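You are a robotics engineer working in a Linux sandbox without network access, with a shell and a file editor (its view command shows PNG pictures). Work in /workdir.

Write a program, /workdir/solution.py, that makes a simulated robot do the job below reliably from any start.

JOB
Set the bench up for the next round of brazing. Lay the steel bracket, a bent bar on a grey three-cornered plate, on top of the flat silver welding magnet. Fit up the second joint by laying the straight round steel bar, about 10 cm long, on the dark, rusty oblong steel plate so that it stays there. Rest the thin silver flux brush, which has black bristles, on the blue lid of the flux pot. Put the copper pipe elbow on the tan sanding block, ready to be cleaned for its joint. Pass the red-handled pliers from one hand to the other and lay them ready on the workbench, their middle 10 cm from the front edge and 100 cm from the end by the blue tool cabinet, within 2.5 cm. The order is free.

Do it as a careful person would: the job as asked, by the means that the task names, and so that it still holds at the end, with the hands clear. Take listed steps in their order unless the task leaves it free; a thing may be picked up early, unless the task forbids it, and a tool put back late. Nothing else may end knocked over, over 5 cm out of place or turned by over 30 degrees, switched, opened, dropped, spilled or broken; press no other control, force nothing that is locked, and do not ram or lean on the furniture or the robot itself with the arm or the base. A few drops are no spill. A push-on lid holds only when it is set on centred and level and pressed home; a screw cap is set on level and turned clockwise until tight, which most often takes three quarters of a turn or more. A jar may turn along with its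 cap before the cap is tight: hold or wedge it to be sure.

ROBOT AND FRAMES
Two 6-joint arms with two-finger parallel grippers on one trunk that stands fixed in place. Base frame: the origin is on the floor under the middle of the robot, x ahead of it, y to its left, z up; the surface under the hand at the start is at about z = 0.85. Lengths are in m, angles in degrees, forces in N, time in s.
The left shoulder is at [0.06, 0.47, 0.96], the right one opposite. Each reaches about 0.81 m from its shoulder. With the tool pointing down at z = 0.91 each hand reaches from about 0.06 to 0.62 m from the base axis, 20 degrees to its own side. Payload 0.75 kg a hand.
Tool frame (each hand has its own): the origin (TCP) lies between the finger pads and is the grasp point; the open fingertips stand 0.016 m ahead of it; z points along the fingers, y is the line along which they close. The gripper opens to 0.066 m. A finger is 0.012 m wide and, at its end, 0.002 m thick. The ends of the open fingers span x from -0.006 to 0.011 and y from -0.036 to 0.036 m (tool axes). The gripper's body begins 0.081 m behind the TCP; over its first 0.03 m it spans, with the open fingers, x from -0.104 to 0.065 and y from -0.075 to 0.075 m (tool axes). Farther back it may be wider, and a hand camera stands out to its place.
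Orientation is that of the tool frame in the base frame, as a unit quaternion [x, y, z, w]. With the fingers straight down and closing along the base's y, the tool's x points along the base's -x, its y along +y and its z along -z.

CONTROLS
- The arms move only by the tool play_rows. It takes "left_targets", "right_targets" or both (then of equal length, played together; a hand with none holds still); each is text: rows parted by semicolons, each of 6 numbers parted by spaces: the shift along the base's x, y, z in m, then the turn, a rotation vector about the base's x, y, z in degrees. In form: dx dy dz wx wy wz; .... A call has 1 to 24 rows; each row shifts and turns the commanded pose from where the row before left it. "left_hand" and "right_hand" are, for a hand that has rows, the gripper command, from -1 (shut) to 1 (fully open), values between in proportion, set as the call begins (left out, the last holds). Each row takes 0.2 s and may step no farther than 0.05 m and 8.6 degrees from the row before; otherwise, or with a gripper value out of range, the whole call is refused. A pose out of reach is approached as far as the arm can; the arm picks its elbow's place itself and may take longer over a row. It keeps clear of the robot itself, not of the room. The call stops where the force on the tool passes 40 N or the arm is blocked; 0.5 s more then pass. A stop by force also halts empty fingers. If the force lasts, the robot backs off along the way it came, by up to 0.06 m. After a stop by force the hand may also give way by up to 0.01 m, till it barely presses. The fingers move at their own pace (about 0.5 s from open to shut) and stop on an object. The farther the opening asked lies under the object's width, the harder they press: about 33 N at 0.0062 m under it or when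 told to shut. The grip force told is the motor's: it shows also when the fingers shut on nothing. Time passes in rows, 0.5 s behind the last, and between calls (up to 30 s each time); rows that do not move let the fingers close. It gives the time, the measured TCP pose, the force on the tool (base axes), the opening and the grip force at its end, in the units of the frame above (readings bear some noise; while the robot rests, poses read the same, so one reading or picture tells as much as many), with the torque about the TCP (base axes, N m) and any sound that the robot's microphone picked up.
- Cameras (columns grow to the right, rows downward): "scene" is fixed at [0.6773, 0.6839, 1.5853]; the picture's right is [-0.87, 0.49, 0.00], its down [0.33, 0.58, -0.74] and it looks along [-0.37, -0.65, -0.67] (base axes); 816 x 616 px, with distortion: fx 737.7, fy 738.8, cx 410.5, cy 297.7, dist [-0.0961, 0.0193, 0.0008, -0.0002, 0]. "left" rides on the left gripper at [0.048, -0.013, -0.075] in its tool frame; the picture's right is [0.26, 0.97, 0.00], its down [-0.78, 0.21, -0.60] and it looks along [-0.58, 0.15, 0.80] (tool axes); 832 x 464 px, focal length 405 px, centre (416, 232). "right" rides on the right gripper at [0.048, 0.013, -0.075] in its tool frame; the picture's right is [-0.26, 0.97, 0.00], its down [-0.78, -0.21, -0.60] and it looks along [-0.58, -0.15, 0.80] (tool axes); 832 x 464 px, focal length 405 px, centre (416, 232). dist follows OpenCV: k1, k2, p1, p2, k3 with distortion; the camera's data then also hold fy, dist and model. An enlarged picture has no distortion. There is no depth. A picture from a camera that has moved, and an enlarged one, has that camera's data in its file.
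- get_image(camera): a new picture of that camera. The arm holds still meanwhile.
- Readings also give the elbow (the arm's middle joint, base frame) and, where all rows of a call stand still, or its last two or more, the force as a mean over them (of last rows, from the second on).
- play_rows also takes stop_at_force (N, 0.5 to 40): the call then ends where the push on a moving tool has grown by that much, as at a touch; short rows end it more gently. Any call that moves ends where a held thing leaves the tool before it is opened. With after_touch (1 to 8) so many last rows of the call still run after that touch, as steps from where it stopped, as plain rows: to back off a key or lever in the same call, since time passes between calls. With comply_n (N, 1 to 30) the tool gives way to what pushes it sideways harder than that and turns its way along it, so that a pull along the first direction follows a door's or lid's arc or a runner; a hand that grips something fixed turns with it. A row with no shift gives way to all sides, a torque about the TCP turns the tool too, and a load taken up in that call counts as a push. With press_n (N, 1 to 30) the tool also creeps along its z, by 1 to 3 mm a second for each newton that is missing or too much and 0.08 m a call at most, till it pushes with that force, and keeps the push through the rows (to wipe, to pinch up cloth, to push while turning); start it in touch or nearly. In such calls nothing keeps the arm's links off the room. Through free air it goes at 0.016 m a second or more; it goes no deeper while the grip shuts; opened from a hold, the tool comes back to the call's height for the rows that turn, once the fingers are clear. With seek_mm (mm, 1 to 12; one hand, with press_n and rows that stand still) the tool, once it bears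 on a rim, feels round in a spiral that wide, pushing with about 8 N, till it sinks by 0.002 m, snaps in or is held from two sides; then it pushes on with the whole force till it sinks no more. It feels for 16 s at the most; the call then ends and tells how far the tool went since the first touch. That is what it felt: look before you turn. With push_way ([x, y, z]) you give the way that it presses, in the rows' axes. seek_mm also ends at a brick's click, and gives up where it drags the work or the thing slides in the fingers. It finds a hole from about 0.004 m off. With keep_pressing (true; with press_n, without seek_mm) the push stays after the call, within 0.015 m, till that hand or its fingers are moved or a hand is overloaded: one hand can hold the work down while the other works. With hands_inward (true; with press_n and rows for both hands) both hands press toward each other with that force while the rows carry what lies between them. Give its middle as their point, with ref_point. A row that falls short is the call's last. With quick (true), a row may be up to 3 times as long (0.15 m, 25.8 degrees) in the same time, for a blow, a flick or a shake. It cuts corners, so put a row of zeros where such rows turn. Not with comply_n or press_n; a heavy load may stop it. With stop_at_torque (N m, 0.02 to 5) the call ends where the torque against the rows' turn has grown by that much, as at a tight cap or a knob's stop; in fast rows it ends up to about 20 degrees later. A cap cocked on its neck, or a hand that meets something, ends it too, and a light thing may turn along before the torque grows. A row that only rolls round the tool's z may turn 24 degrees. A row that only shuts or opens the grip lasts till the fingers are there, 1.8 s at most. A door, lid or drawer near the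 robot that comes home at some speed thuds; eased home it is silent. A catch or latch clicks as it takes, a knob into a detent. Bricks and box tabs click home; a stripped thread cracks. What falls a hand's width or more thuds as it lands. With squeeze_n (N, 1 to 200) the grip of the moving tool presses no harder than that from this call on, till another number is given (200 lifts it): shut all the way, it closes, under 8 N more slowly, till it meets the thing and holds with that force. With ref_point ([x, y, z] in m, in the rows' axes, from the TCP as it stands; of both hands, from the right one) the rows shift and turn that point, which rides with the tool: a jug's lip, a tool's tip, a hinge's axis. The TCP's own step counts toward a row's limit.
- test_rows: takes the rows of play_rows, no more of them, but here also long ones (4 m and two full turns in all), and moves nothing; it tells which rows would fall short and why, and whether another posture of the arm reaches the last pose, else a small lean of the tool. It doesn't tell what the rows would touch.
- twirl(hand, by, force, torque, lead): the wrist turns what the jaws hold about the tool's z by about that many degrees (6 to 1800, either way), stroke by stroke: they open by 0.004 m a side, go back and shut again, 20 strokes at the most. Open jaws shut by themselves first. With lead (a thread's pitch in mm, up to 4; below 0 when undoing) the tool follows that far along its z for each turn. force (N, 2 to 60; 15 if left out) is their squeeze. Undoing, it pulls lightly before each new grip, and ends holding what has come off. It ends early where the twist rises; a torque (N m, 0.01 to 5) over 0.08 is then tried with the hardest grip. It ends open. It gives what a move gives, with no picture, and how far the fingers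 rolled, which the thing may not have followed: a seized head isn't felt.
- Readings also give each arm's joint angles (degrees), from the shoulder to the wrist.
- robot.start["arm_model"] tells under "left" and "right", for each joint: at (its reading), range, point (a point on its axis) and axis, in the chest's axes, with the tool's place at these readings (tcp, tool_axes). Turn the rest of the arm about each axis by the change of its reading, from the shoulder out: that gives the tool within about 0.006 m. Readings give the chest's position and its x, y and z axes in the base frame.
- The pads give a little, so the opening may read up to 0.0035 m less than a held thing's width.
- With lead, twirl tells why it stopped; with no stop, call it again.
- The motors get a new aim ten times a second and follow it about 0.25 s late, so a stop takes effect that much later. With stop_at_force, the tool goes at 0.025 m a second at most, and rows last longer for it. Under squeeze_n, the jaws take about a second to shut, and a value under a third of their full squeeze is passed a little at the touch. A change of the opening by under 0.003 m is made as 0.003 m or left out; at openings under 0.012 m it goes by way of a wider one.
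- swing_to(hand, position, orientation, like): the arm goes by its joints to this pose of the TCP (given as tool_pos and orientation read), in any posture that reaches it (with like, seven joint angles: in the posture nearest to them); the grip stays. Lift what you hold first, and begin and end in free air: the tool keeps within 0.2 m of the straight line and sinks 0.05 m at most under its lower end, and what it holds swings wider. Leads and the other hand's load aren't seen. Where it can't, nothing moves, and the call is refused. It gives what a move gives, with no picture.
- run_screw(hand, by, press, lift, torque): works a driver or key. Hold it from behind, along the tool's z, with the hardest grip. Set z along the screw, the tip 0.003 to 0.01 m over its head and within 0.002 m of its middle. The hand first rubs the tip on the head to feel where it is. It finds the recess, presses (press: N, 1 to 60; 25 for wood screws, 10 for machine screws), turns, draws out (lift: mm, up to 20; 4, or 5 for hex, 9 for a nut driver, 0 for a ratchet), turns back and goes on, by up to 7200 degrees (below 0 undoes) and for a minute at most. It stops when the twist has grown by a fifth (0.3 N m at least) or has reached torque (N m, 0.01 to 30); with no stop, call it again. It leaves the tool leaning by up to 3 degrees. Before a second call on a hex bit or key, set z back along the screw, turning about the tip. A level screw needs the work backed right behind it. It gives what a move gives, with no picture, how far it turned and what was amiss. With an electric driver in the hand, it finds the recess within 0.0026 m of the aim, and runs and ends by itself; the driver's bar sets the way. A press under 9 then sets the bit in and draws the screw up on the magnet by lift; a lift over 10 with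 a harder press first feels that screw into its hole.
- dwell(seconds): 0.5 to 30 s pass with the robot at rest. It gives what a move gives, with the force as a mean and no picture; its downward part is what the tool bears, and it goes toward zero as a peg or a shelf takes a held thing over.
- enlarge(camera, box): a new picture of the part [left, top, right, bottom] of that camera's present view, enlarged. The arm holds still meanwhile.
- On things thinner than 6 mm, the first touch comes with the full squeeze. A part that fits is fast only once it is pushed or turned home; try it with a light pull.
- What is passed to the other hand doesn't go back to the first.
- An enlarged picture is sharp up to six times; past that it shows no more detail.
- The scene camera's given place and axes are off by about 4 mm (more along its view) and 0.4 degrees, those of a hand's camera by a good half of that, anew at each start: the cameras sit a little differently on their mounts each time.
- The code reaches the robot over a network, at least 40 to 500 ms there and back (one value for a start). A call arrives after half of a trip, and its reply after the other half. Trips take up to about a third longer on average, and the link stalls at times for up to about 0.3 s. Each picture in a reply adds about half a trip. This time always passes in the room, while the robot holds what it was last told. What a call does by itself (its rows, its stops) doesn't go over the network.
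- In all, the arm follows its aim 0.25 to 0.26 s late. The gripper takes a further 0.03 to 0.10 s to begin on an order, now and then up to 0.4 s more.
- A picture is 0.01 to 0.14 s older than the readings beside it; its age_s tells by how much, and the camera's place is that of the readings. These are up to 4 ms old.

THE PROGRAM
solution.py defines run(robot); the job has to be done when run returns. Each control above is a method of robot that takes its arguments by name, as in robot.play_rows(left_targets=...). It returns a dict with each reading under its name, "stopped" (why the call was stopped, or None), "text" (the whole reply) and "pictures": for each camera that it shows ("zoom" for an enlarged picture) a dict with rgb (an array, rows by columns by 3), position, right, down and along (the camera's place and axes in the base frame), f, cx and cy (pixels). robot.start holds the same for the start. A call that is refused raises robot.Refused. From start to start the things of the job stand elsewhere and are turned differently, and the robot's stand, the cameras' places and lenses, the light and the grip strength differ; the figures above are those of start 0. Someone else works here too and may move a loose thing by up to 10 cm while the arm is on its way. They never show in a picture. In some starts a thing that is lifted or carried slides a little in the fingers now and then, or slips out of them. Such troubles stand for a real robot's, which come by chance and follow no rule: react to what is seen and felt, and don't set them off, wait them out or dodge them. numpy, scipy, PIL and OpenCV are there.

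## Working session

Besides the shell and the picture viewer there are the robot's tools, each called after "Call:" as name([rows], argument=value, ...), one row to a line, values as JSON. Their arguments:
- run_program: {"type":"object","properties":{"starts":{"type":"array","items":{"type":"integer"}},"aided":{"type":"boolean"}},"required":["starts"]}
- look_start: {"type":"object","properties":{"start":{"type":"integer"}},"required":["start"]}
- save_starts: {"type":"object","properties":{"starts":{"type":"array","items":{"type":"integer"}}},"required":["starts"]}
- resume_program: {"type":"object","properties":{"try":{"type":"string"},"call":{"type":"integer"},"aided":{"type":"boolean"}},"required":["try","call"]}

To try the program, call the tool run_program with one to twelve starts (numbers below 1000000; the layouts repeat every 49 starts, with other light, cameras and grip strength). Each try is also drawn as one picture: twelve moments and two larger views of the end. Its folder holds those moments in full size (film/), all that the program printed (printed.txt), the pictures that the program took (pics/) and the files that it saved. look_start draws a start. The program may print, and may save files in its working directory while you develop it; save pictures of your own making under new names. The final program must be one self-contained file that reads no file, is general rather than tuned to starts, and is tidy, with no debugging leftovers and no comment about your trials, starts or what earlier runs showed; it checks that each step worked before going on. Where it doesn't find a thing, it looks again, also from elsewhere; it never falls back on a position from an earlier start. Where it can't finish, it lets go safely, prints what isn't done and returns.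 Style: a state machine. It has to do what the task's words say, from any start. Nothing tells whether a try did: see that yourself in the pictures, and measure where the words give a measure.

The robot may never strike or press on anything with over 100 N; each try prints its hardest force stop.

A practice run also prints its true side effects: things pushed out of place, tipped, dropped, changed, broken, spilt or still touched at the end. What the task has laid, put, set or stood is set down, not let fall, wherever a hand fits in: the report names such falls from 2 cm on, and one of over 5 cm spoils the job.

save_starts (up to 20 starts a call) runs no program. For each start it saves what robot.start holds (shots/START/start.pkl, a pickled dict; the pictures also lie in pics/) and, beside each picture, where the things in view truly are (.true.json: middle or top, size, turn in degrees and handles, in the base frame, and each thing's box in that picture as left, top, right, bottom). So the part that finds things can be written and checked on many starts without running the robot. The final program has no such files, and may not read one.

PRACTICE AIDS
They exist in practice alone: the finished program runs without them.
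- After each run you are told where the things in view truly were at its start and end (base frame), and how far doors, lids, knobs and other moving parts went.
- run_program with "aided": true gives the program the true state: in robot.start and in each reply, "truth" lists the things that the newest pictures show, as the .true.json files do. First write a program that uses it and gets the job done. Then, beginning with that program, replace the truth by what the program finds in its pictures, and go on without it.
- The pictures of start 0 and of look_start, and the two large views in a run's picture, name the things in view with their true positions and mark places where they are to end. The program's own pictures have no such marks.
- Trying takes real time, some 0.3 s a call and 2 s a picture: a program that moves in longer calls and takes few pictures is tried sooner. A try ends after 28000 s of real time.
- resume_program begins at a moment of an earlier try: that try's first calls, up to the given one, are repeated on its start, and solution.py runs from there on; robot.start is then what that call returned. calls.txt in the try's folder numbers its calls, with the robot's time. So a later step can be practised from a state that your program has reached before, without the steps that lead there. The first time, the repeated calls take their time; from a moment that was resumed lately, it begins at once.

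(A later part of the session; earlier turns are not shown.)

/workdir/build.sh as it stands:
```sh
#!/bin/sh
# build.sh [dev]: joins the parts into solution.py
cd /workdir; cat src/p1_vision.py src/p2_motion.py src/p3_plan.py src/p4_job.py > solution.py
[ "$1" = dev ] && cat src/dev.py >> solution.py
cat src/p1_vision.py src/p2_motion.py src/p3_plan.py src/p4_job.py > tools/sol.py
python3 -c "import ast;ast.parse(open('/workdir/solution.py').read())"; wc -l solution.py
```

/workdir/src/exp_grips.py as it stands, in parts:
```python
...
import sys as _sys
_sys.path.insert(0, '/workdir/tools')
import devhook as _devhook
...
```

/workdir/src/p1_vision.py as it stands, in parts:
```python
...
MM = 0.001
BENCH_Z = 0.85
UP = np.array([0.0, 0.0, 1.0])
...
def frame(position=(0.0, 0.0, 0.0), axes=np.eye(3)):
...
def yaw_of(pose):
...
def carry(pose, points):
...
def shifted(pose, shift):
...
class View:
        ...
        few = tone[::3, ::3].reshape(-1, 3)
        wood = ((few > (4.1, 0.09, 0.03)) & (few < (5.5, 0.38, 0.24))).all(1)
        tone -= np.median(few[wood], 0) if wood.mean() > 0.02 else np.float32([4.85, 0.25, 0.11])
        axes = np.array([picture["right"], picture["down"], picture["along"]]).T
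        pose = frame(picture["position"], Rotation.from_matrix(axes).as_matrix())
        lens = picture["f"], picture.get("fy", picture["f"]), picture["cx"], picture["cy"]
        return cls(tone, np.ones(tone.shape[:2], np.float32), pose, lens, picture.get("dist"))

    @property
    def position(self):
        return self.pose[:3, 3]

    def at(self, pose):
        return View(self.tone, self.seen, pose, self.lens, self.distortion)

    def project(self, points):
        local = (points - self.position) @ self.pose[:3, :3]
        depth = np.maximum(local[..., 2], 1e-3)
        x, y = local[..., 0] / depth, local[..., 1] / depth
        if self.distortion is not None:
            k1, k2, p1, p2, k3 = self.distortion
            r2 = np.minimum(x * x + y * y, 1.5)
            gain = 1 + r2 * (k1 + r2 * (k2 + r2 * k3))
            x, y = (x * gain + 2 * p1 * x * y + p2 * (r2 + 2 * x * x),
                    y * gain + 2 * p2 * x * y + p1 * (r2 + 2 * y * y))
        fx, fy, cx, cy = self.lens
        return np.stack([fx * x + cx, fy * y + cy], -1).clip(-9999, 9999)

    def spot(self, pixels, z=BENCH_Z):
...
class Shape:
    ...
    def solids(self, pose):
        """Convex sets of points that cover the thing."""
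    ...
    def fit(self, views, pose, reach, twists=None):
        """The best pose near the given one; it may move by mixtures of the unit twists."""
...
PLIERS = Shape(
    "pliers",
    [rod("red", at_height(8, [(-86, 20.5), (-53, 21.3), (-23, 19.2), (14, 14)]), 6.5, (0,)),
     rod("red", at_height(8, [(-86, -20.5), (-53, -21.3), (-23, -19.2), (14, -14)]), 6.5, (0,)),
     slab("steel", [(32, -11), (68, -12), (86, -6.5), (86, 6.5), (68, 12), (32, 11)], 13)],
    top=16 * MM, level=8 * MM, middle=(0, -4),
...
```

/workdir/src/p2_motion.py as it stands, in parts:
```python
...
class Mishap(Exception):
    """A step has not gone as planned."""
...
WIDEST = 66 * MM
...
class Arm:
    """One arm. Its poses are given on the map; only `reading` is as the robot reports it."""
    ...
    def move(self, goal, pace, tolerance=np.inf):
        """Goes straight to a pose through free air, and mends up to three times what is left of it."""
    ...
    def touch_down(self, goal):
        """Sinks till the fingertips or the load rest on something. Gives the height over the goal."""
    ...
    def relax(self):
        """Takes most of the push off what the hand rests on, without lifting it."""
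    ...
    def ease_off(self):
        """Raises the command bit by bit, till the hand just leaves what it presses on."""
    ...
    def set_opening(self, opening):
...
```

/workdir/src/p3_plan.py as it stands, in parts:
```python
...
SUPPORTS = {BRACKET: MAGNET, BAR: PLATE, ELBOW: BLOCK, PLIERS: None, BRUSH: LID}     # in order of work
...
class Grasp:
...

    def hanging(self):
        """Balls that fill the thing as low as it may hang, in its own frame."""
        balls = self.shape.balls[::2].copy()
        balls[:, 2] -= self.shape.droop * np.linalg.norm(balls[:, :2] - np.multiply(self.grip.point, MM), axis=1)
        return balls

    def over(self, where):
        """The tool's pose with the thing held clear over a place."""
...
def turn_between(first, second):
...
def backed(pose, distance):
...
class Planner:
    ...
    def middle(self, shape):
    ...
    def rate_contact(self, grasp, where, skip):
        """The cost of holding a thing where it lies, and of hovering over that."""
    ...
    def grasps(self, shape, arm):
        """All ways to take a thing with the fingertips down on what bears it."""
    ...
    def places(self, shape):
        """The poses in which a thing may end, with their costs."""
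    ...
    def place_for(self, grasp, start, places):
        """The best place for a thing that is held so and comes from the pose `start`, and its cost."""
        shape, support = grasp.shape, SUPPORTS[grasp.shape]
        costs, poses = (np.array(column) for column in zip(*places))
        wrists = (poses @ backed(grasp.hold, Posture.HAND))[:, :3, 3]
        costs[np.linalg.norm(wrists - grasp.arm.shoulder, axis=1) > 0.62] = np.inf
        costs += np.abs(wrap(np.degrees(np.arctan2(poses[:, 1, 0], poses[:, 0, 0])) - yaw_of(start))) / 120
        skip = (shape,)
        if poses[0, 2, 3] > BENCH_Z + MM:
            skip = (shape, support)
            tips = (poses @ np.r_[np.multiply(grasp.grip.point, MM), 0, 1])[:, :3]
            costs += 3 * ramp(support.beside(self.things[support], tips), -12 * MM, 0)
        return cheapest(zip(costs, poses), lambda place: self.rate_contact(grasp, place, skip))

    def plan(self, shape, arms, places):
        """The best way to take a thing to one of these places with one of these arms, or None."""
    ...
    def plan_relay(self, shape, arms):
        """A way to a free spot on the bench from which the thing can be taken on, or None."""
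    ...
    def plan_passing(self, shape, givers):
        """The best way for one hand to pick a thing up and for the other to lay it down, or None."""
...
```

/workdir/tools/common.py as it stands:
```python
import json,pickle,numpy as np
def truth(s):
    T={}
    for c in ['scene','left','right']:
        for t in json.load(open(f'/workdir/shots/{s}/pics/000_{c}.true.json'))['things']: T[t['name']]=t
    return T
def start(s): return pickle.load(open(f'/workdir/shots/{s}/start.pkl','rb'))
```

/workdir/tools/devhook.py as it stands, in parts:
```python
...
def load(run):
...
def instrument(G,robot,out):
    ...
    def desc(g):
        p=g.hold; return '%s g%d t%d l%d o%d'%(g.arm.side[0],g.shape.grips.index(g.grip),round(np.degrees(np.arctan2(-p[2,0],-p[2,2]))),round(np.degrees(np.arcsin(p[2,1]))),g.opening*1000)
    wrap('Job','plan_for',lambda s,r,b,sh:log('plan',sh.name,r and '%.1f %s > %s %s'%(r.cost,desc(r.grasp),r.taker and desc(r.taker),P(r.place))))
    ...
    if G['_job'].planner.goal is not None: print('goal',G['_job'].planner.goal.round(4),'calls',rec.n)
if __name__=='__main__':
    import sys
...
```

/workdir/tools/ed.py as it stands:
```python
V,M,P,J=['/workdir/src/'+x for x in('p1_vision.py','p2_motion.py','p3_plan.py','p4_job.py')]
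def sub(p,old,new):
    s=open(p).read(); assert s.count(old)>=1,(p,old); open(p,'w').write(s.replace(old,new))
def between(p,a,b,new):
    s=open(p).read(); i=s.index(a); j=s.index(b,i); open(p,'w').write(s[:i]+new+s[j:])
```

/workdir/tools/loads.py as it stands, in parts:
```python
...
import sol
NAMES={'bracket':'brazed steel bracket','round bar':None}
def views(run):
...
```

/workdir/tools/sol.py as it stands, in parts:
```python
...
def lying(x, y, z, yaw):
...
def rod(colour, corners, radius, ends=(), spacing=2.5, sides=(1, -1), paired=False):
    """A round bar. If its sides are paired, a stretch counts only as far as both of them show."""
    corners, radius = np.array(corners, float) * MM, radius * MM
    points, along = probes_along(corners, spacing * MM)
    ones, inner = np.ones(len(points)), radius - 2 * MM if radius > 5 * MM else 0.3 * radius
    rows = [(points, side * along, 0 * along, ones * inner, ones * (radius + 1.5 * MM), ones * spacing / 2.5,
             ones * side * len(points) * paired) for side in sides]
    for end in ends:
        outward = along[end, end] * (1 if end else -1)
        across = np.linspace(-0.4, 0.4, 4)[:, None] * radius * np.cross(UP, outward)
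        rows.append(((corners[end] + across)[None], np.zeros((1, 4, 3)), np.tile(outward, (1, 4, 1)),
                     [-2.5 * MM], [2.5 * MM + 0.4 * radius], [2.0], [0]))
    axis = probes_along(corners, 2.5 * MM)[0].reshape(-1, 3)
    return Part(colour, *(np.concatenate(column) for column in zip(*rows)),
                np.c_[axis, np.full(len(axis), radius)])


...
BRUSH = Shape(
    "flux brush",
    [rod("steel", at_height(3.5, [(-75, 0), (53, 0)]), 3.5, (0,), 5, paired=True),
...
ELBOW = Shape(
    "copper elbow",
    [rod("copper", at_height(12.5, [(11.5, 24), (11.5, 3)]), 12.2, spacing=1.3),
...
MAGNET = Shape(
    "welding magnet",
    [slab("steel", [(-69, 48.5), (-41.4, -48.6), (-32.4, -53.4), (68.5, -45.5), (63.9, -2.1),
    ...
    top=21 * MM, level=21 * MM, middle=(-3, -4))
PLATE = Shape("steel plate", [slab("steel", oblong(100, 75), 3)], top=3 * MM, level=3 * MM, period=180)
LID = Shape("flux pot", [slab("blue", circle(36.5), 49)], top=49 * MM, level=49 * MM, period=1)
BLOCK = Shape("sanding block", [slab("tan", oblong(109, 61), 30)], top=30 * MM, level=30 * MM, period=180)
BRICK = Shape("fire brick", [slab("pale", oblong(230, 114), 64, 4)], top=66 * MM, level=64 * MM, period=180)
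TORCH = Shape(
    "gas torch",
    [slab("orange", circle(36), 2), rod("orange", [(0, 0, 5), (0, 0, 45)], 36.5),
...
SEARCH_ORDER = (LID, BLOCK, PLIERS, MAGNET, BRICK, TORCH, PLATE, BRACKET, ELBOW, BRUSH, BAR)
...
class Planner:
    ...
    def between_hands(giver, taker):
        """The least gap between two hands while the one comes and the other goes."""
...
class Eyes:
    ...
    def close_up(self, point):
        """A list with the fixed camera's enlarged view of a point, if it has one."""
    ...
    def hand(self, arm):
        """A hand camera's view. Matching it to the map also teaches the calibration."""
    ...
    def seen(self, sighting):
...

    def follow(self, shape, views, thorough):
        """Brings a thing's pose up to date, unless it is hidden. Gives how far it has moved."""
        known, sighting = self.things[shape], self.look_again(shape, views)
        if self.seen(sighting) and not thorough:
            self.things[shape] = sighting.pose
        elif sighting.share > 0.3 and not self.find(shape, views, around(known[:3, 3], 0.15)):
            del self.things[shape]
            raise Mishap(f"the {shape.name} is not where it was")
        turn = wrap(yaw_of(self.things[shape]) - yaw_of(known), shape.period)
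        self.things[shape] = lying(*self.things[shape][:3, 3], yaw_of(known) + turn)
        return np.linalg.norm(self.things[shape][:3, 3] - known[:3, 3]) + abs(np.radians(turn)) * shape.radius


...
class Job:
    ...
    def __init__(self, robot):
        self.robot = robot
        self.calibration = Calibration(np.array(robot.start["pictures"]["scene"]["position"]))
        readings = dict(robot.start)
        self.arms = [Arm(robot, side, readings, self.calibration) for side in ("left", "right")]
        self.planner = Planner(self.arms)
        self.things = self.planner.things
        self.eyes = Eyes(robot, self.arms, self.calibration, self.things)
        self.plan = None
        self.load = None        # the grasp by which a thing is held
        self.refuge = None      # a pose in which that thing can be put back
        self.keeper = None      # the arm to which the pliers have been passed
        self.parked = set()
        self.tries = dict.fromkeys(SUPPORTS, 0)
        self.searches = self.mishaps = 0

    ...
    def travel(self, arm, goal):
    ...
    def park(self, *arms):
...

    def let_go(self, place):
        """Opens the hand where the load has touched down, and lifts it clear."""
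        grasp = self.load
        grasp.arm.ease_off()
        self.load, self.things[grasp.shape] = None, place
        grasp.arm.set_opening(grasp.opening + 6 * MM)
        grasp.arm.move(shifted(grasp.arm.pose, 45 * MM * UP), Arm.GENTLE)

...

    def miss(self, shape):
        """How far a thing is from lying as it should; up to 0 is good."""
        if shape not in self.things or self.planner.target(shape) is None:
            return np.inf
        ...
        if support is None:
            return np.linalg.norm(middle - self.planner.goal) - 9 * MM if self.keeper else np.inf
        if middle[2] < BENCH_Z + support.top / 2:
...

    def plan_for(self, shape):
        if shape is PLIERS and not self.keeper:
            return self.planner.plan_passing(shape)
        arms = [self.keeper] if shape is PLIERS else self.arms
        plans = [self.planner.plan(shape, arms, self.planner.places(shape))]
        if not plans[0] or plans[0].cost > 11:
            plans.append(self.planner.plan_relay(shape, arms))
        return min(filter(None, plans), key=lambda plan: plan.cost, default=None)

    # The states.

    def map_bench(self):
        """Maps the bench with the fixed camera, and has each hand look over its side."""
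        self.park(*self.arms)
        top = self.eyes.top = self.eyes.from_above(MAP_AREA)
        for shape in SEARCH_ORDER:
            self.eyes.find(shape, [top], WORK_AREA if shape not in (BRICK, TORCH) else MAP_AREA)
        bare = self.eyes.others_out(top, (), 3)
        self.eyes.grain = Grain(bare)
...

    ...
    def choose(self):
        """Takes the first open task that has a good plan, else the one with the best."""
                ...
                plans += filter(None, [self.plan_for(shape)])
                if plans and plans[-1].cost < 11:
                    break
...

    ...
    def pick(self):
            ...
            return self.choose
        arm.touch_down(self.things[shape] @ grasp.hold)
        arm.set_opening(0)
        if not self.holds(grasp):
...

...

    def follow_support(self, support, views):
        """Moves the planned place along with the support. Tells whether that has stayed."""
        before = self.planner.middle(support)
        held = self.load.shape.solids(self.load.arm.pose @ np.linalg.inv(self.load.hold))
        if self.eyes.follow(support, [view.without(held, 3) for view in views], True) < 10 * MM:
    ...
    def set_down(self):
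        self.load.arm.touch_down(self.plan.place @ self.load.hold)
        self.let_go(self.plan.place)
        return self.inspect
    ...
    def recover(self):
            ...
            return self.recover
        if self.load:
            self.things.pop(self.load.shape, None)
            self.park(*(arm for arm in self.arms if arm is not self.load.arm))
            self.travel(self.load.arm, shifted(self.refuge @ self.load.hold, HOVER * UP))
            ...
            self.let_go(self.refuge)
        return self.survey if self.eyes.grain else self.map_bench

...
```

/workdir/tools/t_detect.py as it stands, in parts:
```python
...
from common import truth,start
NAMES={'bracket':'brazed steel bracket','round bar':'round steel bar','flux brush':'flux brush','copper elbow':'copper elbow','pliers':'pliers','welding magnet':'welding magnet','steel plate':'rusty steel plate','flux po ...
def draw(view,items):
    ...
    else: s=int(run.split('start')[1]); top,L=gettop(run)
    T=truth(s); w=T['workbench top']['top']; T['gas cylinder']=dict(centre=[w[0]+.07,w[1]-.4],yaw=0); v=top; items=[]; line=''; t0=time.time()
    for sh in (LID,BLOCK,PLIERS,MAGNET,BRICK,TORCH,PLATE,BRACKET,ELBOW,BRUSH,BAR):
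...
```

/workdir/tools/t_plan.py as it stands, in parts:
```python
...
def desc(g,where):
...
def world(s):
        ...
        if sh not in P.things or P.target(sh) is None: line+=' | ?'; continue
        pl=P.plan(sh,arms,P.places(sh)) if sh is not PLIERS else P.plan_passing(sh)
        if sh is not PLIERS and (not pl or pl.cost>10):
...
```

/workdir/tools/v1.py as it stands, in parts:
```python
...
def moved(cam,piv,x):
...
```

```bash
cd /workdir && cat > /tmp/e1.py <<'EOF'
import sys; sys.path.insert(0,'/workdir/tools')
from ed import *
sub(J,'''        self.keeper = None      # the arm to which the pliers have been passed
''','''        self.holders = {shape: [] for shape in SUPPORTS}        # the arms that have held each thing, in turn
''')
between(J,'    def let_go(self, place):','    def miss(self, shape):','''    def take(self, grasp):
        """Shuts the hand, and checks that it has got the thing."""
        grasp.arm.set_opening(0)
        if not self.holds(grasp):
            raise Mishap(f"the {grasp.arm.side} hand closed to {grasp.arm.width / MM:.0f} mm, "
                         f"not on the {grasp.shape.name}")
        if grasp.arm not in self.holders[grasp.shape]:
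            self.holders[grasp.shape].append(grasp.arm)

    def let_go(self, place):
        """Opens the hand where the load has touched down, and lifts it clear."""
        grasp = self.load
        grasp.arm.ease_off()
        self.load, self.things[grasp.shape] = None, place
        grasp.arm.set_opening(grasp.opening + 6 * MM)
        grasp.arm.move(shifted(grasp.arm.pose, 45 * MM * UP), Arm.GENTLE)

    def put_back(self):
        """Lays the load down at its refuge."""
        grasp = self.load
        self.things.pop(grasp.shape, None)
        self.park(*(arm for arm in self.arms if arm is not grasp.arm))
        self.travel(grasp.arm, grasp.over(self.refuge))
        grasp.arm.touch_down(self.refuge @ grasp.hold)
        self.let_go(self.refuge)

    @staticmethod
    def holds(grasp):
        return abs(grasp.arm.width - grasp.grip.width * MM) < min(5, 0.6 * grasp.grip.width) * MM

''')
sub(J,"- 9 * MM if self.keeper else np.inf","- 9 * MM if len(self.holders[shape]) > 1 else np.inf")
between(J,'    def plan_for(self, shape):','    # The states.','''    def plan_for(self, shape):
        """The best plan in which the thing does not go back to a hand that has given it up."""
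        holders = self.holders[shape]
        if shape is PLIERS and len(holders) < 2:
            return self.planner.plan_passing(shape, holders or self.arms)
        arms = holders[1:] or self.arms
        plans = [self.planner.plan(shape, arms, self.planner.places(shape))]
        if not plans[0] or plans[0].cost > 11:
            plans.append(self.planner.plan_relay(shape, arms))
        return min(filter(None, plans), key=lambda plan: plan.cost, default=None)

''')
between(J,'        arm.touch_down(self.things[shape] @ grasp.hold)\n','    def follow_support(','''        if arm.touch_down(self.things[shape] @ grasp.hold) > 8 * MM:
            raise Mishap(f"the fingers have met something over the {shape.name}")
        arm.relax()
        self.take(grasp)
        self.load, self.refuge = grasp, self.things.pop(shape)
        arm.move(grasp.over(self.refuge), Arm.GENTLE, 10 * MM)
        return self.hand_over if self.plan.taker else self.deliver

    def hand_over(self):
        """Holds the load out; the other hand sees how it hangs, and takes it."""
        giver, taker = self.load, self.plan.taker
        shape = giver.shape
        self.travel(giver.arm, self.plan.meeting @ giver.hold)
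        giver.arm.move(self.plan.meeting @ giver.hold, Arm.GENTLE, 3 * MM)
        self.things[shape] = giver.load_pose()
        taker.arm.set_opening(WIDEST)
        self.travel(taker.arm, backed(self.things[shape] @ taker.hold, 60 * MM))
        views = [self.eyes.hand(taker.arm), self.eyes.hand(giver.arm)] + self.eyes.close_up(self.planner.middle(shape))
        pose, hanging = giver.load_pose(), self.eyes.in_hand(giver, views)
        slide, _, sag = carry(np.linalg.inv(pose) @ hanging, taker.pad) - taker.pad
        if abs(slide) > 10 * MM or turn_between(pose, hanging) > 12:
            raise Mishap(f"the {shape.name} has shifted in the {giver.arm.side} hand")
        goal = pose @ shifted(taker.hold, (sag - 3 * MM) * UP)
        taker.arm.move(backed(goal, 30 * MM), Arm.GENTLE, 3 * MM)
        taker.arm.move(goal, Arm.GENTLE, 2.5 * MM)
        self.take(taker)
        giver.arm.set_opening(WIDEST)
        del self.things[shape]
        taker.hold = shifted(taker.hold, (-slide, 0, -3 * MM))
        self.load, self.refuge = taker, self.plan.place
        giver.arm.move(backed(giver.arm.pose, 60 * MM), Arm.GENTLE, 10 * MM)
        self.park(giver.arm)
        return self.deliver

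    def deliver(self):
        """Carries the load over its place, and plans anew if the support has moved."""
        grasp, support = self.load, SUPPORTS[self.load.shape]
        for _ in range(4):
            self.travel(grasp.arm, grasp.over(self.plan.place))
            views = [self.eyes.hand(grasp.arm)] + self.eyes.close_up(self.plan.place[:3, 3])
            if self.plan.place[2, 3] < BENCH_Z + MM or self.follow_support(support, views):
                return self.set_down
        raise Mishap(f"the {support.name} is not seen in one place")

''')
sub(J,"self.load.shape.solids(self.load.arm.pose @ np.linalg.inv(self.load.hold))","self.load.shape.solids(self.load.load_pose())")
sub(J,'''        self.load.arm.touch_down(self.plan.place @ self.load.hold)
''','''        if self.load.arm.touch_down(self.plan.place @ self.load.hold) > 12 * MM:
            raise Mishap(f"the {self.load.shape.name} has met something over its place")
''')
between(J,'''        if self.load:
            self.things.pop(self.load.shape, None)''','        return self.survey if self.eyes.grain','''        if self.load:
            self.put_back()
''')
sub(J,'''        try:
            self.park(*self.arms)
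        except (Mishap, self.robot.Refused) as mishap:
            print(f"finish: {mishap}")
''','''        """Leaves the hands empty and clear, and tells what is not done."""
        for _ in range(3):
            try:
                if self.load:
                    self.put_back()
                self.park(*self.arms)
            except (Mishap, self.robot.Refused) as mishap:
                print(f"finish: {mishap}")
''')
sub(J,'''    def follow(self, shape, views, thorough):''','''    def in_hand(self, grasp, views):
        """The pose of a held thing, which may have slid along its length and swung about the pads."""
        pose = grasp.load_pose()
        swing = pose[:3, 1] / grasp.shape.radius
        twists = np.array([np.r_[pose[:3, 0], 0, 0, 0], np.r_[np.cross(pose[:3, :3] @ grasp.pad, swing), swing]])
        sighting = grasp.shape.fit(views, pose, 24 * MM, twists)
        return sighting.pose if self.seen(sighting) else pose

    def follow(self, shape, views, thorough):''')
sub(P,'''    def hanging(self):
        """Balls that fill the thing as low as it may hang, in its own frame."""
        balls = self.shape.balls[::2].copy()
        balls[:, 2] -= self.shape.droop * np.linalg.norm(balls[:, :2] - np.multiply(self.grip.point, MM), axis=1)
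''','''    @property
    def pad(self):
        """The point between the pads, in the thing's frame."""
        return np.r_[np.multiply(self.grip.point, MM), self.shape.level]

    def load_pose(self):
        return self.arm.pose @ np.linalg.inv(self.hold)

    def hanging(self):
        """Balls that fill the thing as low as it may hang, in its own frame."""
        balls = self.shape.balls[::2].copy()
        balls[:, 2] -= self.shape.droop * np.linalg.norm(balls[:, :2] - self.pad[:2], axis=1)
''')
sub(P,"tips = (poses @ np.r_[np.multiply(grasp.grip.point, MM), 0, 1])[:, :3]","tips = (poses @ np.r_[grasp.pad, 1])[:, :3]")
sub('/workdir/tools/t_plan.py',"P.plan_passing(sh)","P.plan_passing(sh,arms)")
EOF
python3 /tmp/e1.py && ./build.sh dev && cd tools && (python3 t_plan.py $(seq 0 19) > /tmp/tp_a.txt & python3 t_plan.py $(seq 20 39) > /tmp/tp_b.txt; wait; cat /tmp/tp_a.txt /tmp/tp_b.txt)
```

```text
1745 solution.py
0  | cket 6.2 r g0 t34 l0 o24 r-65 |  bar 0.4 l g0 t0 l0 o26 r29 | relay 6.3 (10.6) l g0 t0 l0 o44 r-52 | lbow 2.0 l g1 t34 l0 o44 r-100 | iers 3.1 r g2 t-24 l0 o66 r-136 > l g3 t42 l0 o66 r34 h45 d19 | rush 0.2 l g0 t12 l0 o26 r51 12s
1  | cket 5.4 r g0 t12 l0 o24 r156 |  bar 0.0 l g0 t0 l0 o26 r75 | lbow 1.3 l g0 t12 l0 o44 r-16 | iers 2.9 r g3 t-24 l0 o66 r12 > l g2 t42 l0 o66 r-49 h45 d19 | rush 0.1 l g0 t0 l0 o26 r-10 4s
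2  | cket 5.2 l g0 t34 l0 o24 r62 |  bar 0.3 l g0 t0 l0 o26 r-13 | lbow 0.2 l g0 t12 l0 o44 r69 | iers 3.8 r g2 t34 l0 o66 r92 > l g3 t-34 l0 o66 r-143 h45 d19 | rush 0.0 l g0 t0 l0 o26 r28 5s
3  | cket 4.6 r g0 t12 l0 o24 r89 |  bar 0.4 l g0 t0 l0 o26 r-42 | lbow 9.6 l g1 t34 l10 o44 r81 | iers 3.9 r g3 t-24 l0 o66 r-2 > l g2 t42 l0 o66 r-24 h45 d19 | rush 0.0 r g0 t0 l0 o26 r-72 3s
4  | cket 3.8 r g0 t12 l0 o24 r-148 |  bar 0.0 l g0 t0 l0 o26 r52 | lbow 4.9 l g0 t42 l0 o44 r-99 | iers 2.9 r g3 t-24 l0 o66 r13 > l g2 t42 l0 o66 r-49 h45 d19 | rush 0.2 r g0 t12 l0 o26 r-9 6s
5  | cket 4.6 r g0 t12 l0 o24 r15 |  bar 0.3 l g0 t0 l0 o26 r-20 | lbow 0.9 l g1 t24 l0 o44 r38 | iers 2.9 r g3 t-24 l0 o66 r17 > l g2 t42 l0 o66 r-49 h45 d19 | rush 0.2 l g0 t0 l0 o26 r-30 5s
6  | cket 9.4 r g0 t49 l0 o24 r-110 |  bar 0.2 l g0 t0 l0 o26 r-18 | lbow 5.5 l g0 t42 l0 o44 r-61 | iers 3.5 r g2 t42 l0 o66 r56 > l g3 t-24 l0 o66 r-115 h45 d19 | rush 0.8 l g0 t-24 l0 o26 r-116 6s
7  | ? |  bar 0.1 l g0 t0 l0 o26 r117 | lbow 1.2 l g0 t12 l0 o44 r-114 | iers NONE | rush 0.0 l g0 t0 l0 o26 r28 1s
8  | cket 5.5 r g0 t34 l0 o24 r-81 |  bar 0.3 l g0 t0 l0 o26 r-118 | lbow 2.8 l g0 t34 l0 o44 r20 | iers 3.0 r g2 t-24 l0 o66 r-138 > l g3 t42 l0 o66 r86 h45 d19 | rush 0.6 l g0 t-12 l0 o26 r-112 9s
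9  | cket 4.4 r g0 t24 l0 o24 r-93 |  bar 0.3 l g0 t0 l0 o26 r-41 | lbow 2.5 l g0 t34 l0 o44 r27 | iers 3.0 r g3 t-24 l0 o66 r0 > l g2 t42 l0 o66 r-39 h45 d19 | rush 0.7 r g0 t12 l0 o26 r-43 3s
10  | cket 7.9 r g0 t34 l0 o24 r134 |  bar 0.2 l g0 t0 l0 o26 r60 | lbow 4.0 l g1 t42 l0 o44 r-69 | iers 3.0 r g2 t-24 l0 o66 r-145 > l g3 t42 l0 o66 r86 h45 d19 | rush 0.9 l g0 t24 l0 o26 r-46 11s
11  | cket 5.2 r g0 t24 l0 o24 r-131 |  bar 0.0 l g0 t0 l0 o26 r2 | lbow 2.2 l g0 t34 l0 o44 r-45 | iers 2.9 r g3 t-24 l0 o66 r23 > l g2 t42 l0 o66 r-49 h45 d19 | rush 0.9 r g0 t24 l0 o26 r-32 5s
12  | cket 4.6 r g0 t24 l0 o24 r111 |  bar 0.2 l g0 t0 l0 o26 r115 | relay 8.7 (15.6) l g1 t42 l0 o44 r69 | lbow 4.0 r g0 t42 l0 o44 r-146 | iers NONE | rush 0.8 r g0 t24 l0 o26 r-21 9s
13  | cket 7.1 r g0 t42 l0 o24 r-107 |  bar 0.4 l g0 t12 l0 o26 r-49 | lbow 4.9 l g1 t42 l0 o44 r47 | iers 4.0 r g2 t-34 l0 o66 r-135 > l g3 t-34 l0 o66 r-111 h45 d19 | rush 1.0 l g0 t24 l0 o26 r-56 8s
14  | cket 4.1 r g0 t12 l0 o24 r-75 |  bar 0.2 l g0 t0 l0 o26 r-90 | lbow 2.0 l g0 t24 l0 o44 r-94 | iers 2.9 r g3 t-24 l0 o66 r1 > l g2 t42 l0 o66 r-49 h45 d19 | rush 0.4 r g0 t12 l0 o26 r66 5s
15  | cket 4.8 r g0 t12 l0 o24 r108 |  bar 0.3 l g0 t0 l0 o26 r32 | lbow 2.8 l g0 t34 l0 o44 r-107 | iers 2.9 r g3 t-24 l0 o66 r19 > l g2 t42 l0 o66 r-49 h45 d19 | rush 1.9 r g0 t34 l0 o26 r90 8s
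16  | cket 4.3 r g0 t12 l0 o24 r-71 |  bar 0.4 l g0 t-12 l0 o26 r-113 | lbow 7.8 l g0 t24 l0 o44 r-127 | iers 3.6 r g3 t-24 l0 o66 r6 > l g2 t42 l0 o66 r-25 h45 d19 | rush 0.2 r g0 t0 l0 o26 r-23 4s
17  | cket 5.7 r g0 t34 l0 o24 r86 |  bar 0.2 l g0 t0 l0 o26 r-74 | relay 12.2 (17.9) l g0 t12 l-10 o44 r-88 | lbow 3.7 l g1 t42 l0 o44 r-141 | iers 3.3 r g2 t-24 l0 o66 r-143 > l g3 t42 l0 o66 r86 h45 d19 | rush 0.9 l g0 t-24 l0 o26 r-116 14s
18  | cket 4.4 r g0 t24 l0 o24 r-77 |  bar 0.1 l g0 t0 l0 o26 r30 | lbow 6.3 l g0 t12 l0 o44 r-120 | iers 3.9 r g3 t-24 l0 o66 r12 > l g2 t42 l0 o66 r-16 h45 d19 | rush 0.2 l g0 t12 l0 o26 r15 5s
19  | cket 5.8 r g0 t34 l0 o24 r74 |  bar 0.1 l g0 t0 l0 o26 r2 | relay 11.2 (None) l g0 t-12 l0 o44 r-152 | lbow 2.2 l g1 t34 l0 o44 r101 | iers 3.1 r g2 t-24 l0 o66 r-143 > l g3 t42 l0 o66 r86 h45 d19 | rush 0.4 l g0 t12 l0 o26 r-5 15s
20  | cket 4.6 r g0 t12 l0 o24 r94 |  bar 0.1 l g0 t0 l0 o26 r-5 | relay 6.9 (None) l g1 t12 l0 o44 r0 | lbow 4.1 r g1 t34 l0 o44 r74 | iers NONE | rush 2.8 l g1 t34 l0 o26 r46 14s
21  | cket 5.4 r g0 t34 l0 o24 r-93 |  bar 0.1 l g0 t0 l0 o26 r-16 | lbow 1.5 l g1 t34 l0 o44 r64 | iers 3.0 r g2 t-24 l0 o66 r-135 > l g3 t42 l0 o66 r86 h45 d19 | rush 0.7 l g0 t12 l0 o26 r-99 14s
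22  | cket 7.9 r g0 t34 l0 o24 r-35 |  bar 0.1 l g0 t0 l0 o26 r59 | lbow 3.5 l g1 t42 l0 o44 r-99 | iers 3.0 r g2 t-24 l0 o66 r-143 > l g3 t42 l0 o66 r86 h45 d19 | rush 1.4 l g0 t24 l0 o26 r108 17s
23  | relay 11.9 (13.6) r g0 t0 l0 o24 r-113 | cket 6.2 r g0 t34 l0 o24 r-126 |  bar 0.2 l g0 t0 l0 o26 r110 | lbow 2.6 l g1 t34 l0 o44 r13 | iers 2.8 r g3 t-24 l0 o66 r27 > l g2 t42 l0 o66 r-94 h45 d19 | rush 0.5 l g0 t12 l0 o26 r-39 29s
24  | cket 5.0 r g0 t24 l0 o24 r88 |  bar 0.1 l g0 t0 l0 o26 r98 | lbow 1.2 l g1 t24 l0 o44 r93 | iers 3.0 r g2 t-24 l0 o66 r-145 > l g3 t42 l0 o66 r86 h45 d19 | rush 0.2 l g0 t-12 l0 o26 r-122 12s
25  | cket 9.0 r g0 t24 l0 o24 r-167 |  bar 0.0 l g0 t0 l0 o26 r28 | relay 5.4 (13.0) l g1 t12 l0 o44 r140 | lbow 3.1 l g1 t42 l0 o44 r121 | iers 3.1 r g2 t-24 l0 o66 r-134 > l g3 t42 l0 o66 r34 h45 d19 | rush 1.1 l g0 t24 l0 o26 r-79 17s
26  | cket 4.9 r g0 t24 l0 o24 r-128 |  bar 0.3 l g0 t0 l0 o26 r47 | lbow 2.8 l g1 t34 l0 o44 r74 | iers 4.0 r g4 t-12 l0 o66 r9 > l g2 t49 l0 o66 r-76 h45 d17 | rush 0.9 r g0 t24 l0 o26 r63 8s
27  | cket 6.9 r g0 t42 l0 o24 r110 |  bar 0.1 l g0 t0 l0 o26 r-128 | lbow 5.7 l g1 t42 l0 o44 r92 | iers 3.0 r g2 t-34 l0 o66 r-135 > l g3 t-34 l0 o66 r-111 h45 d19 | rush 1.1 l g0 t24 l0 o26 r-5 9s
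28  | cket 4.3 r g0 t24 l0 o24 r-93 |  bar 0.3 l g0 t0 l0 o26 r-55 | relay 5.5 (11.7) l g1 t12 l0 o44 r113 | lbow 2.0 r g1 t34 l0 o44 r-48 | iers 4.2 r g4 t-12 l0 o66 r4 > l g2 t49 l0 o66 r-68 h45 d17 | rush 0.4 r g0 t12 l0 o26 r47 11s
29  | cket 4.1 r g0 t12 l0 o24 r-75 |  bar 0.4 l g0 t0 l0 o26 r23 | lbow 4.1 l g1 t34 l0 o44 r52 | iers 2.9 r g3 t-24 l0 o66 r0 > l g2 t42 l0 o66 r-49 h45 d19 | rush 0.2 r g0 t12 l0 o26 r-14 5s
30  | cket 5.9 r g0 t24 l0 o24 r-149 |  bar 0.4 l g0 t0 l0 o26 r-25 | relay 6.5 (17.0) l g0 t24 l0 o44 r-25 | lbow 2.9 r g0 t42 l0 o44 r96 | iers 6.1 r g1 t-24 l0 o66 r-148 > l g4 t49 l0 o66 r37 h45 d16 | rush 1.9 l g0 t34 l0 o26 r81 11s
31  | cket 9.4 r g0 t34 l0 o24 r-147 |  bar 0.0 l g0 t0 l0 o26 r-40 | lbow 5.3 l g0 t42 l0 o44 r76 | iers 3.0 r g2 t-34 l0 o66 r-136 > l g3 t-34 l0 o66 r-111 h45 d19 | rush 1.1 l g0 t24 l0 o26 r-92 8s
32  | cket 4.6 r g0 t12 l0 o24 r76 |  bar 0.2 l g0 t0 l0 o26 r54 | relay 13.1 (16.1) l g1 t24 l10 o44 r99 | lbow 2.7 r g1 t24 l0 o44 r156 | iers 3.5 r g3 t-24 l0 o66 r-2 > l g2 t42 l0 o66 r-2 h45 d19 | rush 0.3 r g0 t12 l0 o26 r37 10s
33  | cket 5.1 r g0 t24 l0 o24 r-117 |  bar 0.0 l g0 t0 l0 o26 r-57 | lbow 0.8 l g1 t24 l0 o44 r70 | iers 2.9 r g3 t-24 l0 o66 r21 > l g2 t42 l0 o66 r-49 h45 d19 | rush 0.0 l g0 t0 l0 o26 r12 4s
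34  | cket 5.6 l g0 t34 l0 o24 r61 |  bar 0.5 l g0 t0 l0 o26 r-98 | lbow 0.6 l g1 t12 l0 o44 r49 | iers 2.8 r g3 t-24 l0 o66 r12 > l g2 t42 l0 o66 r-77 h45 d19 | rush 0.1 l g0 t0 l0 o26 r28 7s
35  | cket 6.0 r g0 t34 l0 o24 r100 |  bar 0.1 l g0 t0 l0 o26 r11 | lbow 2.7 l g1 t42 l0 o44 r56 | iers 3.0 r g2 t-34 l0 o66 r-132 > l g3 t-34 l0 o66 r-111 h45 d19 | rush 0.8 l g0 t24 l0 o26 r-27 9s
36  | cket 4.9 r g0 t24 l0 o24 r-125 |  bar 0.4 l g0 t0 l0 o26 r32 | lbow 3.9 l g0 t34 l0 o44 r30 | iers 9.3 r g0 t-12 l0 o66 r1 > l g2 t49 l0 o66 r-79 h45 d-3 | rush 0.8 r g0 t24 l0 o26 r-32 5s
37  | cket 5.1 r g0 t24 l0 o24 r-140 |  bar 0.1 l g0 t0 l0 o26 r103 | lbow 1.7 l g1 t34 l0 o44 r44 | iers 3.8 r g2 t-24 l0 o66 r-149 > l g3 t42 l0 o66 r-1 h45 d19 | rush 0.8 r g0 t24 l0 o26 r-20 6s
38  | relay 11.9 (15.9) r g0 t12 l0 o24 r-160 | cket 7.0 r g0 t42 l0 o24 r-139 |  bar 0.0 l g0 t0 l0 o26 r-36 | lbow 6.4 l g0 t42 l0 o44 r17 | iers 3.0 r g2 t-34 l0 o66 r-133 > l g3 t-34 l0 o66 r-111 h45 d19 | rush 1.1 l g0 t24 l0 o26 r9 18s
39  | relay 11.9 (17.6) l g0 t34 l0 o24 r72 | cket 7.3 r g0 t42 l0 o24 r138 |  bar 0.4 l g0 t-12 l0 o26 r91 | lbow 8.6 l g0 t49 l0 o44 r107 | iers 3.0 r g2 t-24 l0 o66 r-118 > l g3 t42 l0 o66 r86 h45 d19 | rush 2.3 l g0 t24 l0 o26 r18 22s
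```

```bash
cd /workdir/tools && cat > /tmp/q1.py <<'EOF'
import sys; sys.path.insert(0,'/workdir/tools')
from t_plan import *
for s in (7,12,20,36,26,28,30):
    P,arms=world(s); sh=PLIERS
    print(s,'goal',P.goal.round(3),'pliers',P.things[sh][:2,3].round(3),round(yaw_of(P.things[sh])))
    for a in arms:
        picks=sorted([(g.cost+P.rate_contact(g,P.things[sh],(sh,)),desc(g,P.things[sh])) for g in P.grasps(sh,a)])
        print('  pick',[('%.1f'%c,d) for c,d in picks if c<np.inf][:8])
        pl=P.places(sh)
        ends=sorted([(g.cost+P.place_for(g,np.eye(4),pl)[1],desc(g,np.eye(4))) for g in P.grasps(sh,a)])
        print('  place',[('%.1f'%c,d) for c,d in ends if c<np.inf][:8])
EOF
python3 /tmp/q1.py
```

```text
7 goal [ 0.3  -0.2   0.85] pliers [ 0.453 -0.342] 0
  pick []
  place []
  pick [('0.0', 'r g0 t0 l0 o66 r18'), ('0.0', 'r g3 t0 l0 o66 r17'), ('0.2', 'r g0 t-12 l0 o66 r15'), ('0.2', 'r g0 t12 l0 o66 r24'), ('0.2', 'r g3 t-12 l0 o66 r14'), ('0.2', 'r g3 t12 l0 o66 r23'), ('0.3', 'r g1 t0 l0 o66 r19'), ('0.5', 'r g1 t12 l0 o66 r26')]
  place []
12 goal [ 0.3  -0.25  0.85] pliers [ 0.653 -0.331] 0
  pick []
  place [('12.6', 'l g2 t42 l0 o66 r-146'), ('12.7', 'l g1 t49 l0 o66 r-148'), ('12.9', 'l g2 t49 l0 o66 r-149'), ('14.7', 'l g2 t42 l0 o61 r-146'), ('14.7', 'l g1 t49 l0 o60 r-148'), ('15.0', 'l g2 t49 l0 o61 r-149')]
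  pick [('0.5', 'r g1 t12 l0 o66 r16'), ('0.7', 'r g0 t24 l0 o66 r20'), ('0.7', 'r g3 t24 l0 o66 r19'), ('1.1', 'r g1 t24 l0 o66 r22'), ('1.1', 'r g0 t12 l0 o66 r15'), ('1.3', 'r g4 t24 l0 o66 r18'), ('1.5', 'r g3 t34 l0 o66 r27'), ('1.5', 'r g0 t34 l0 o66 r29')]
  place [('3.4', 'r g1 t12 l0 o66 r121'), ('3.6', 'r g1 t0 l0 o66 r101'), ('3.7', 'r g1 t24 l0 o66 r135'), ('3.8', 'r g1 t-12 l0 o66 r77'), ('4.1', 'r g2 t0 l0 o66 r103'), ('4.2', 'r g1 t-24 l0 o66 r-44'), ('4.2', 'r g1 t-12 l0 o66 r-58'), ('4.3', 'r g2 t0 l0 o66 r-76')]
20 goal [ 0.3  -0.2   0.85] pliers [ 0.521 -0.446] 0
  pick []
  place []
  pick [('0.2', 'r g0 t12 l0 o66 r3'), ('0.2', 'r g3 t12 l0 o66 r3'), ('0.3', 'r g0 t0 l0 o66 r3'), ('0.3', 'r g1 t0 l0 o66 r3'), ('0.5', 'r g1 t12 l0 o66 r4'), ('0.8', 'r g3 t24 l0 o66 r5'), ('0.8', 'r g4 t12 l0 o66 r3'), ('0.8', 'r g0 t24 l0 o66 r6')]
  place []
36 goal [ 0.3  -0.2   0.85] pliers [ 0.49  -0.456] 0
  pick []
  place []
  pick [('0.0', 'r g0 t0 l0 o66 r1'), ('0.0', 'r g3 t0 l0 o66 r1'), ('0.2', 'r g0 t12 l0 o66 r2'), ('0.2', 'r g3 t12 l0 o66 r2'), ('0.3', 'r g1 t0 l0 o66 r2'), ('0.5', 'r g1 t12 l0 o66 r2'), ('0.5', 'r g1 t-12 l0 o66 r1'), ('0.6', 'r g4 t0 l0 o66 r1')]
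  place []
26 goal [ 0.3  -0.2   0.85] pliers [ 0.552 -0.376] 0
  pick []
  place []
  pick [('0.0', 'r g0 t0 l0 o66 r11'), ('0.0', 'r g3 t0 l0 o66 r10'), ('0.2', 'r g0 t12 l0 o66 r13'), ('0.2', 'r g3 t12 l0 o66 r13'), ('0.2', 'r g0 t-12 l0 o66 r9'), ('0.3', 'r g1 t0 l0 o66 r11'), ('0.5', 'r g1 t12 l0 o66 r14'), ('0.5', 'r g1 t-12 l0 o66 r10')]
  place []
28 goal [ 0.35 -0.2   0.85] pliers [ 0.54  -0.431] 0
  pick []
  place []
  pick [('0.0', 'r g0 t0 l0 o66 r4'), ('0.0', 'r g3 t0 l0 o66 r4'), ('0.2', 'r g0 t-12 l0 o66 r4'), ('0.2', 'r g0 t12 l0 o66 r6'), ('0.2', 'r g3 t12 l0 o66 r5'), ('0.3', 'r g3 t-12 l0 o66 r4'), ('0.3', 'r g1 t0 l0 o66 r5'), ('0.5', 'r g1 t12 l0 o66 r6')]
  place []
30 goal [ 0.35 -0.2   0.85] pliers [ 0.628 -0.274] 0
  pick []
  place []
  pick [('0.7', 'r g0 t12 l0 o66 r22'), ('0.7', 'r g0 t24 l0 o66 r29'), ('0.7', 'r g3 t24 l0 o66 r27'), ('1.1', 'r g0 t-24 l0 o66 r-150'), ('1.2', 'r g3 t-24 l0 o66 r-152'), ('1.3', 'r g4 t24 l0 o66 r27'), ('1.5', 'r g3 t34 l0 o66 r39'), ('1.5', 'r g3 t-34 l0 o66 r-140')]
  place []
```

```bash
cd /workdir/tools && cat > t_plan.py <<'EOF'
import sys,time,pickle
from sol import *
from common import truth,start
NAMES={'bracket':'brazed steel bracket','round bar':'round steel bar','flux brush':'flux brush','copper elbow':'copper elbow','pliers':'pliers','welding magnet':'welding magnet','steel plate':'rusty steel plate','flux pot':'flux pot lid','sanding block':'sanding block','fire brick':'fire brick','gas torch':'gas cylinder'}
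def desc(g,where):
    p=where@g.hold; return '%s g%d t%d l%d o%d'%(g.arm.side[0],g.shape.grips.index(g.grip),round(np.degrees(np.arctan2(-p[2,0],-p[2,2]))),round(np.degrees(np.arcsin(p[2,1]))),g.opening*1000)
class R: pass
def job_for(s):
    r=R(); r.start=start(s); T=truth(s); w=T['workbench top']['top']; T['gas cylinder']=dict(centre=[w[0]+.07,w[1]-.4],yaw=0)
    job=Job(r); P=job.planner; P.front=w[0]-.4; P.goal=np.array([w[0]-.3,w[1]-.1,.85])
    for sh in SEARCH_ORDER:
        t=T.get(NAMES[sh.name])
        if t: P.things[sh]=lying(*t['centre'][:2],.85,t['yaw'])
    if PLIERS in P.things: P.things[PLIERS][1,3]+=.008
    job.searches=5
    return job
def world(s):
    j=job_for(s); return j.planner,j.arms
if __name__=='__main__':
  for s in map(int,sys.argv[1:]):
    job=job_for(s); P=job.planner; line=''; t0=time.time()
    while job.choose()==job.approach:
        pl=job.plan; sh=pl.grasp.shape
        for g in (pl.grasp,pl.taker):
            if g and g.arm not in job.holders[sh]: job.holders[sh].append(g.arm)
        line+=f' | {sh.name[-4:]} {pl.cost:.1f} '+desc(pl.grasp,P.things[sh])
        if pl.taker: line+=' > '+desc(pl.taker,pl.place)+' h%.0f d%.0f'%((pl.meeting[2,3]-.85)*1000,P.between_hands(pl.grasp,pl.taker)*1000)
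        P.things[sh]=pl.place
        if job.miss(sh)>0: line+=' RELAY'
    print(s,line,'%.0fs'%(time.time()-t0),'OPEN:' if any(job.miss(sh)>0 for sh in SUPPORTS) else '',*[sh.name for sh in SUPPORTS if job.miss(sh)>0],flush=True)
EOF
cd /workdir && python3 - <<'EOF'
import sys; sys.path.insert(0,'/workdir/tools')
from ed import *
sub(J,"if plans and plans[-1].cost < 11:","if plans and plans[-1].cost < 6:")
EOF
./build.sh dev; cd tools; (python3 t_plan.py 7 12 20 36 26 28 30 > /tmp/tp_a.txt & python3 t_plan.py 6 10 23 25 31 38 39 > /tmp/tp_b.txt; wait; cat /tmp/tp_a.txt /tmp/tp_b.txt)
```

```text
1745 solution.py
7  |  bar 0.1 l g0 t0 l0 o26 | lbow 1.2 l g0 t12 l0 o44 | rush 0.0 l g0 t0 l0 o26 2s OPEN: bracket pliers
12  | cket 4.6 r g0 t24 l0 o24 |  bar 0.2 l g0 t0 l0 o26 | rush 0.8 r g0 t24 l0 o26 | lbow 8.7 l g1 t42 l0 o44 RELAY | lbow 4.0 r g0 t42 l0 o44 15s OPEN: pliers
20  | cket 4.6 r g0 t12 l0 o24 |  bar 0.1 l g0 t0 l0 o26 | rush 2.8 l g1 t34 l0 o26 | lbow 4.4 l g1 t12 l0 o44 RELAY | lbow 1.9 r g1 t24 l0 o44 23s OPEN: pliers
36  | cket 4.9 r g0 t24 l0 o24 |  bar 0.4 l g0 t0 l0 o26 | lbow 3.9 l g0 t34 l0 o44 | rush 0.8 r g0 t24 l0 o26 | iers 8.5 r g0 t-12 l0 o66 > l g2 t49 l0 o66 h45 d-3 8s 
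26  | cket 4.9 r g0 t24 l0 o24 |  bar 0.3 l g0 t0 l0 o26 | lbow 2.8 l g1 t34 l0 o44 | iers 4.0 r g4 t-12 l0 o66 > l g2 t49 l0 o66 h45 d17 | rush 0.9 r g0 t24 l0 o26 6s 
28  | cket 4.3 r g0 t24 l0 o24 |  bar 0.3 l g0 t0 l0 o26 | lbow 5.5 l g1 t12 l0 o44 RELAY | lbow 2.0 r g1 t34 l0 o44 | iers 4.2 r g4 t-12 l0 o66 > l g2 t49 l0 o66 h45 d17 | rush 0.4 r g0 t12 l0 o26 10s 
30  | cket 5.9 r g0 t24 l0 o24 |  bar 0.4 l g0 t0 l0 o26 | rush 1.9 l g0 t34 l0 o26 | iers 6.1 r g1 t-24 l0 o66 > l g4 t49 l0 o66 h45 d16 | lbow 8.1 l g0 t24 l0 o44 RELAY | lbow 4.8 r g0 t34 l0 o44 24s 
6  |  bar 0.2 l g0 t0 l0 o26 | lbow 5.5 l g0 t42 l0 o44 | rush 0.8 l g0 t-24 l0 o26 | cket 9.4 r g0 t49 l0 o24 | iers 3.5 r g2 t42 l0 o66 > l g3 t-24 l0 o66 h45 d19 12s 
10  |  bar 0.2 l g0 t0 l0 o26 | lbow 4.0 l g1 t42 l0 o44 | iers 3.0 r g2 t-24 l0 o66 > l g3 t42 l0 o66 h45 d19 | rush 0.9 l g0 t24 l0 o26 | cket 7.9 r g0 t34 l0 o24 15s 
23  |  bar 0.2 l g0 t0 l0 o26 | lbow 2.6 l g1 t34 l0 o44 | iers 3.1 r g2 t-34 l0 o66 > l g3 t34 l0 o66 h45 d19 | rush 0.5 l g0 t12 l0 o26 | cket 12.0 r g0 t0 l0 o24 RELAY | cket 5.7 r g0 t34 l0 o24 63s 
25  |  bar 0.0 l g0 t0 l0 o26 | lbow 5.4 l g1 t12 l0 o44 RELAY | lbow 3.1 l g1 t42 l0 o44 | rush 1.1 l g0 t24 l0 o26 | cket 9.0 r g0 t24 l0 o24 | iers 3.1 r g2 t-24 l0 o66 > l g3 t42 l0 o66 h45 d19 17s 
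31  |  bar 0.0 l g0 t0 l0 o26 | lbow 5.3 l g0 t42 l0 o44 | rush 1.1 l g0 t24 l0 o26 | cket 9.4 r g0 t34 l0 o24 | iers 3.0 r g2 t-34 l0 o66 > l g3 t-34 l0 o66 h45 d19 18s 
38  |  bar 0.0 l g0 t0 l0 o26 | rush 1.1 l g0 t24 l0 o26 | lbow 6.4 l g0 t42 l0 o44 | cket 11.9 r g0 t12 l0 o24 RELAY | iers 5.2 r g2 t-24 l0 o66 > l g3 t42 l0 o66 h45 d19 | cket 15.6 r g1 t-34 l0 o24 53s 
39  |  bar 0.4 l g0 t-12 l0 o26 | iers 3.1 r g2 t-24 l0 o66 > l g3 t42 l0 o66 h45 d19 | rush 2.3 l g0 t24 l0 o26 | lbow 8.6 l g0 t49 l0 o44 | cket 12.6 l g0 t34 l0 o24 RELAY | cket 7.2 r g0 t42 l0 o24 49s 
```

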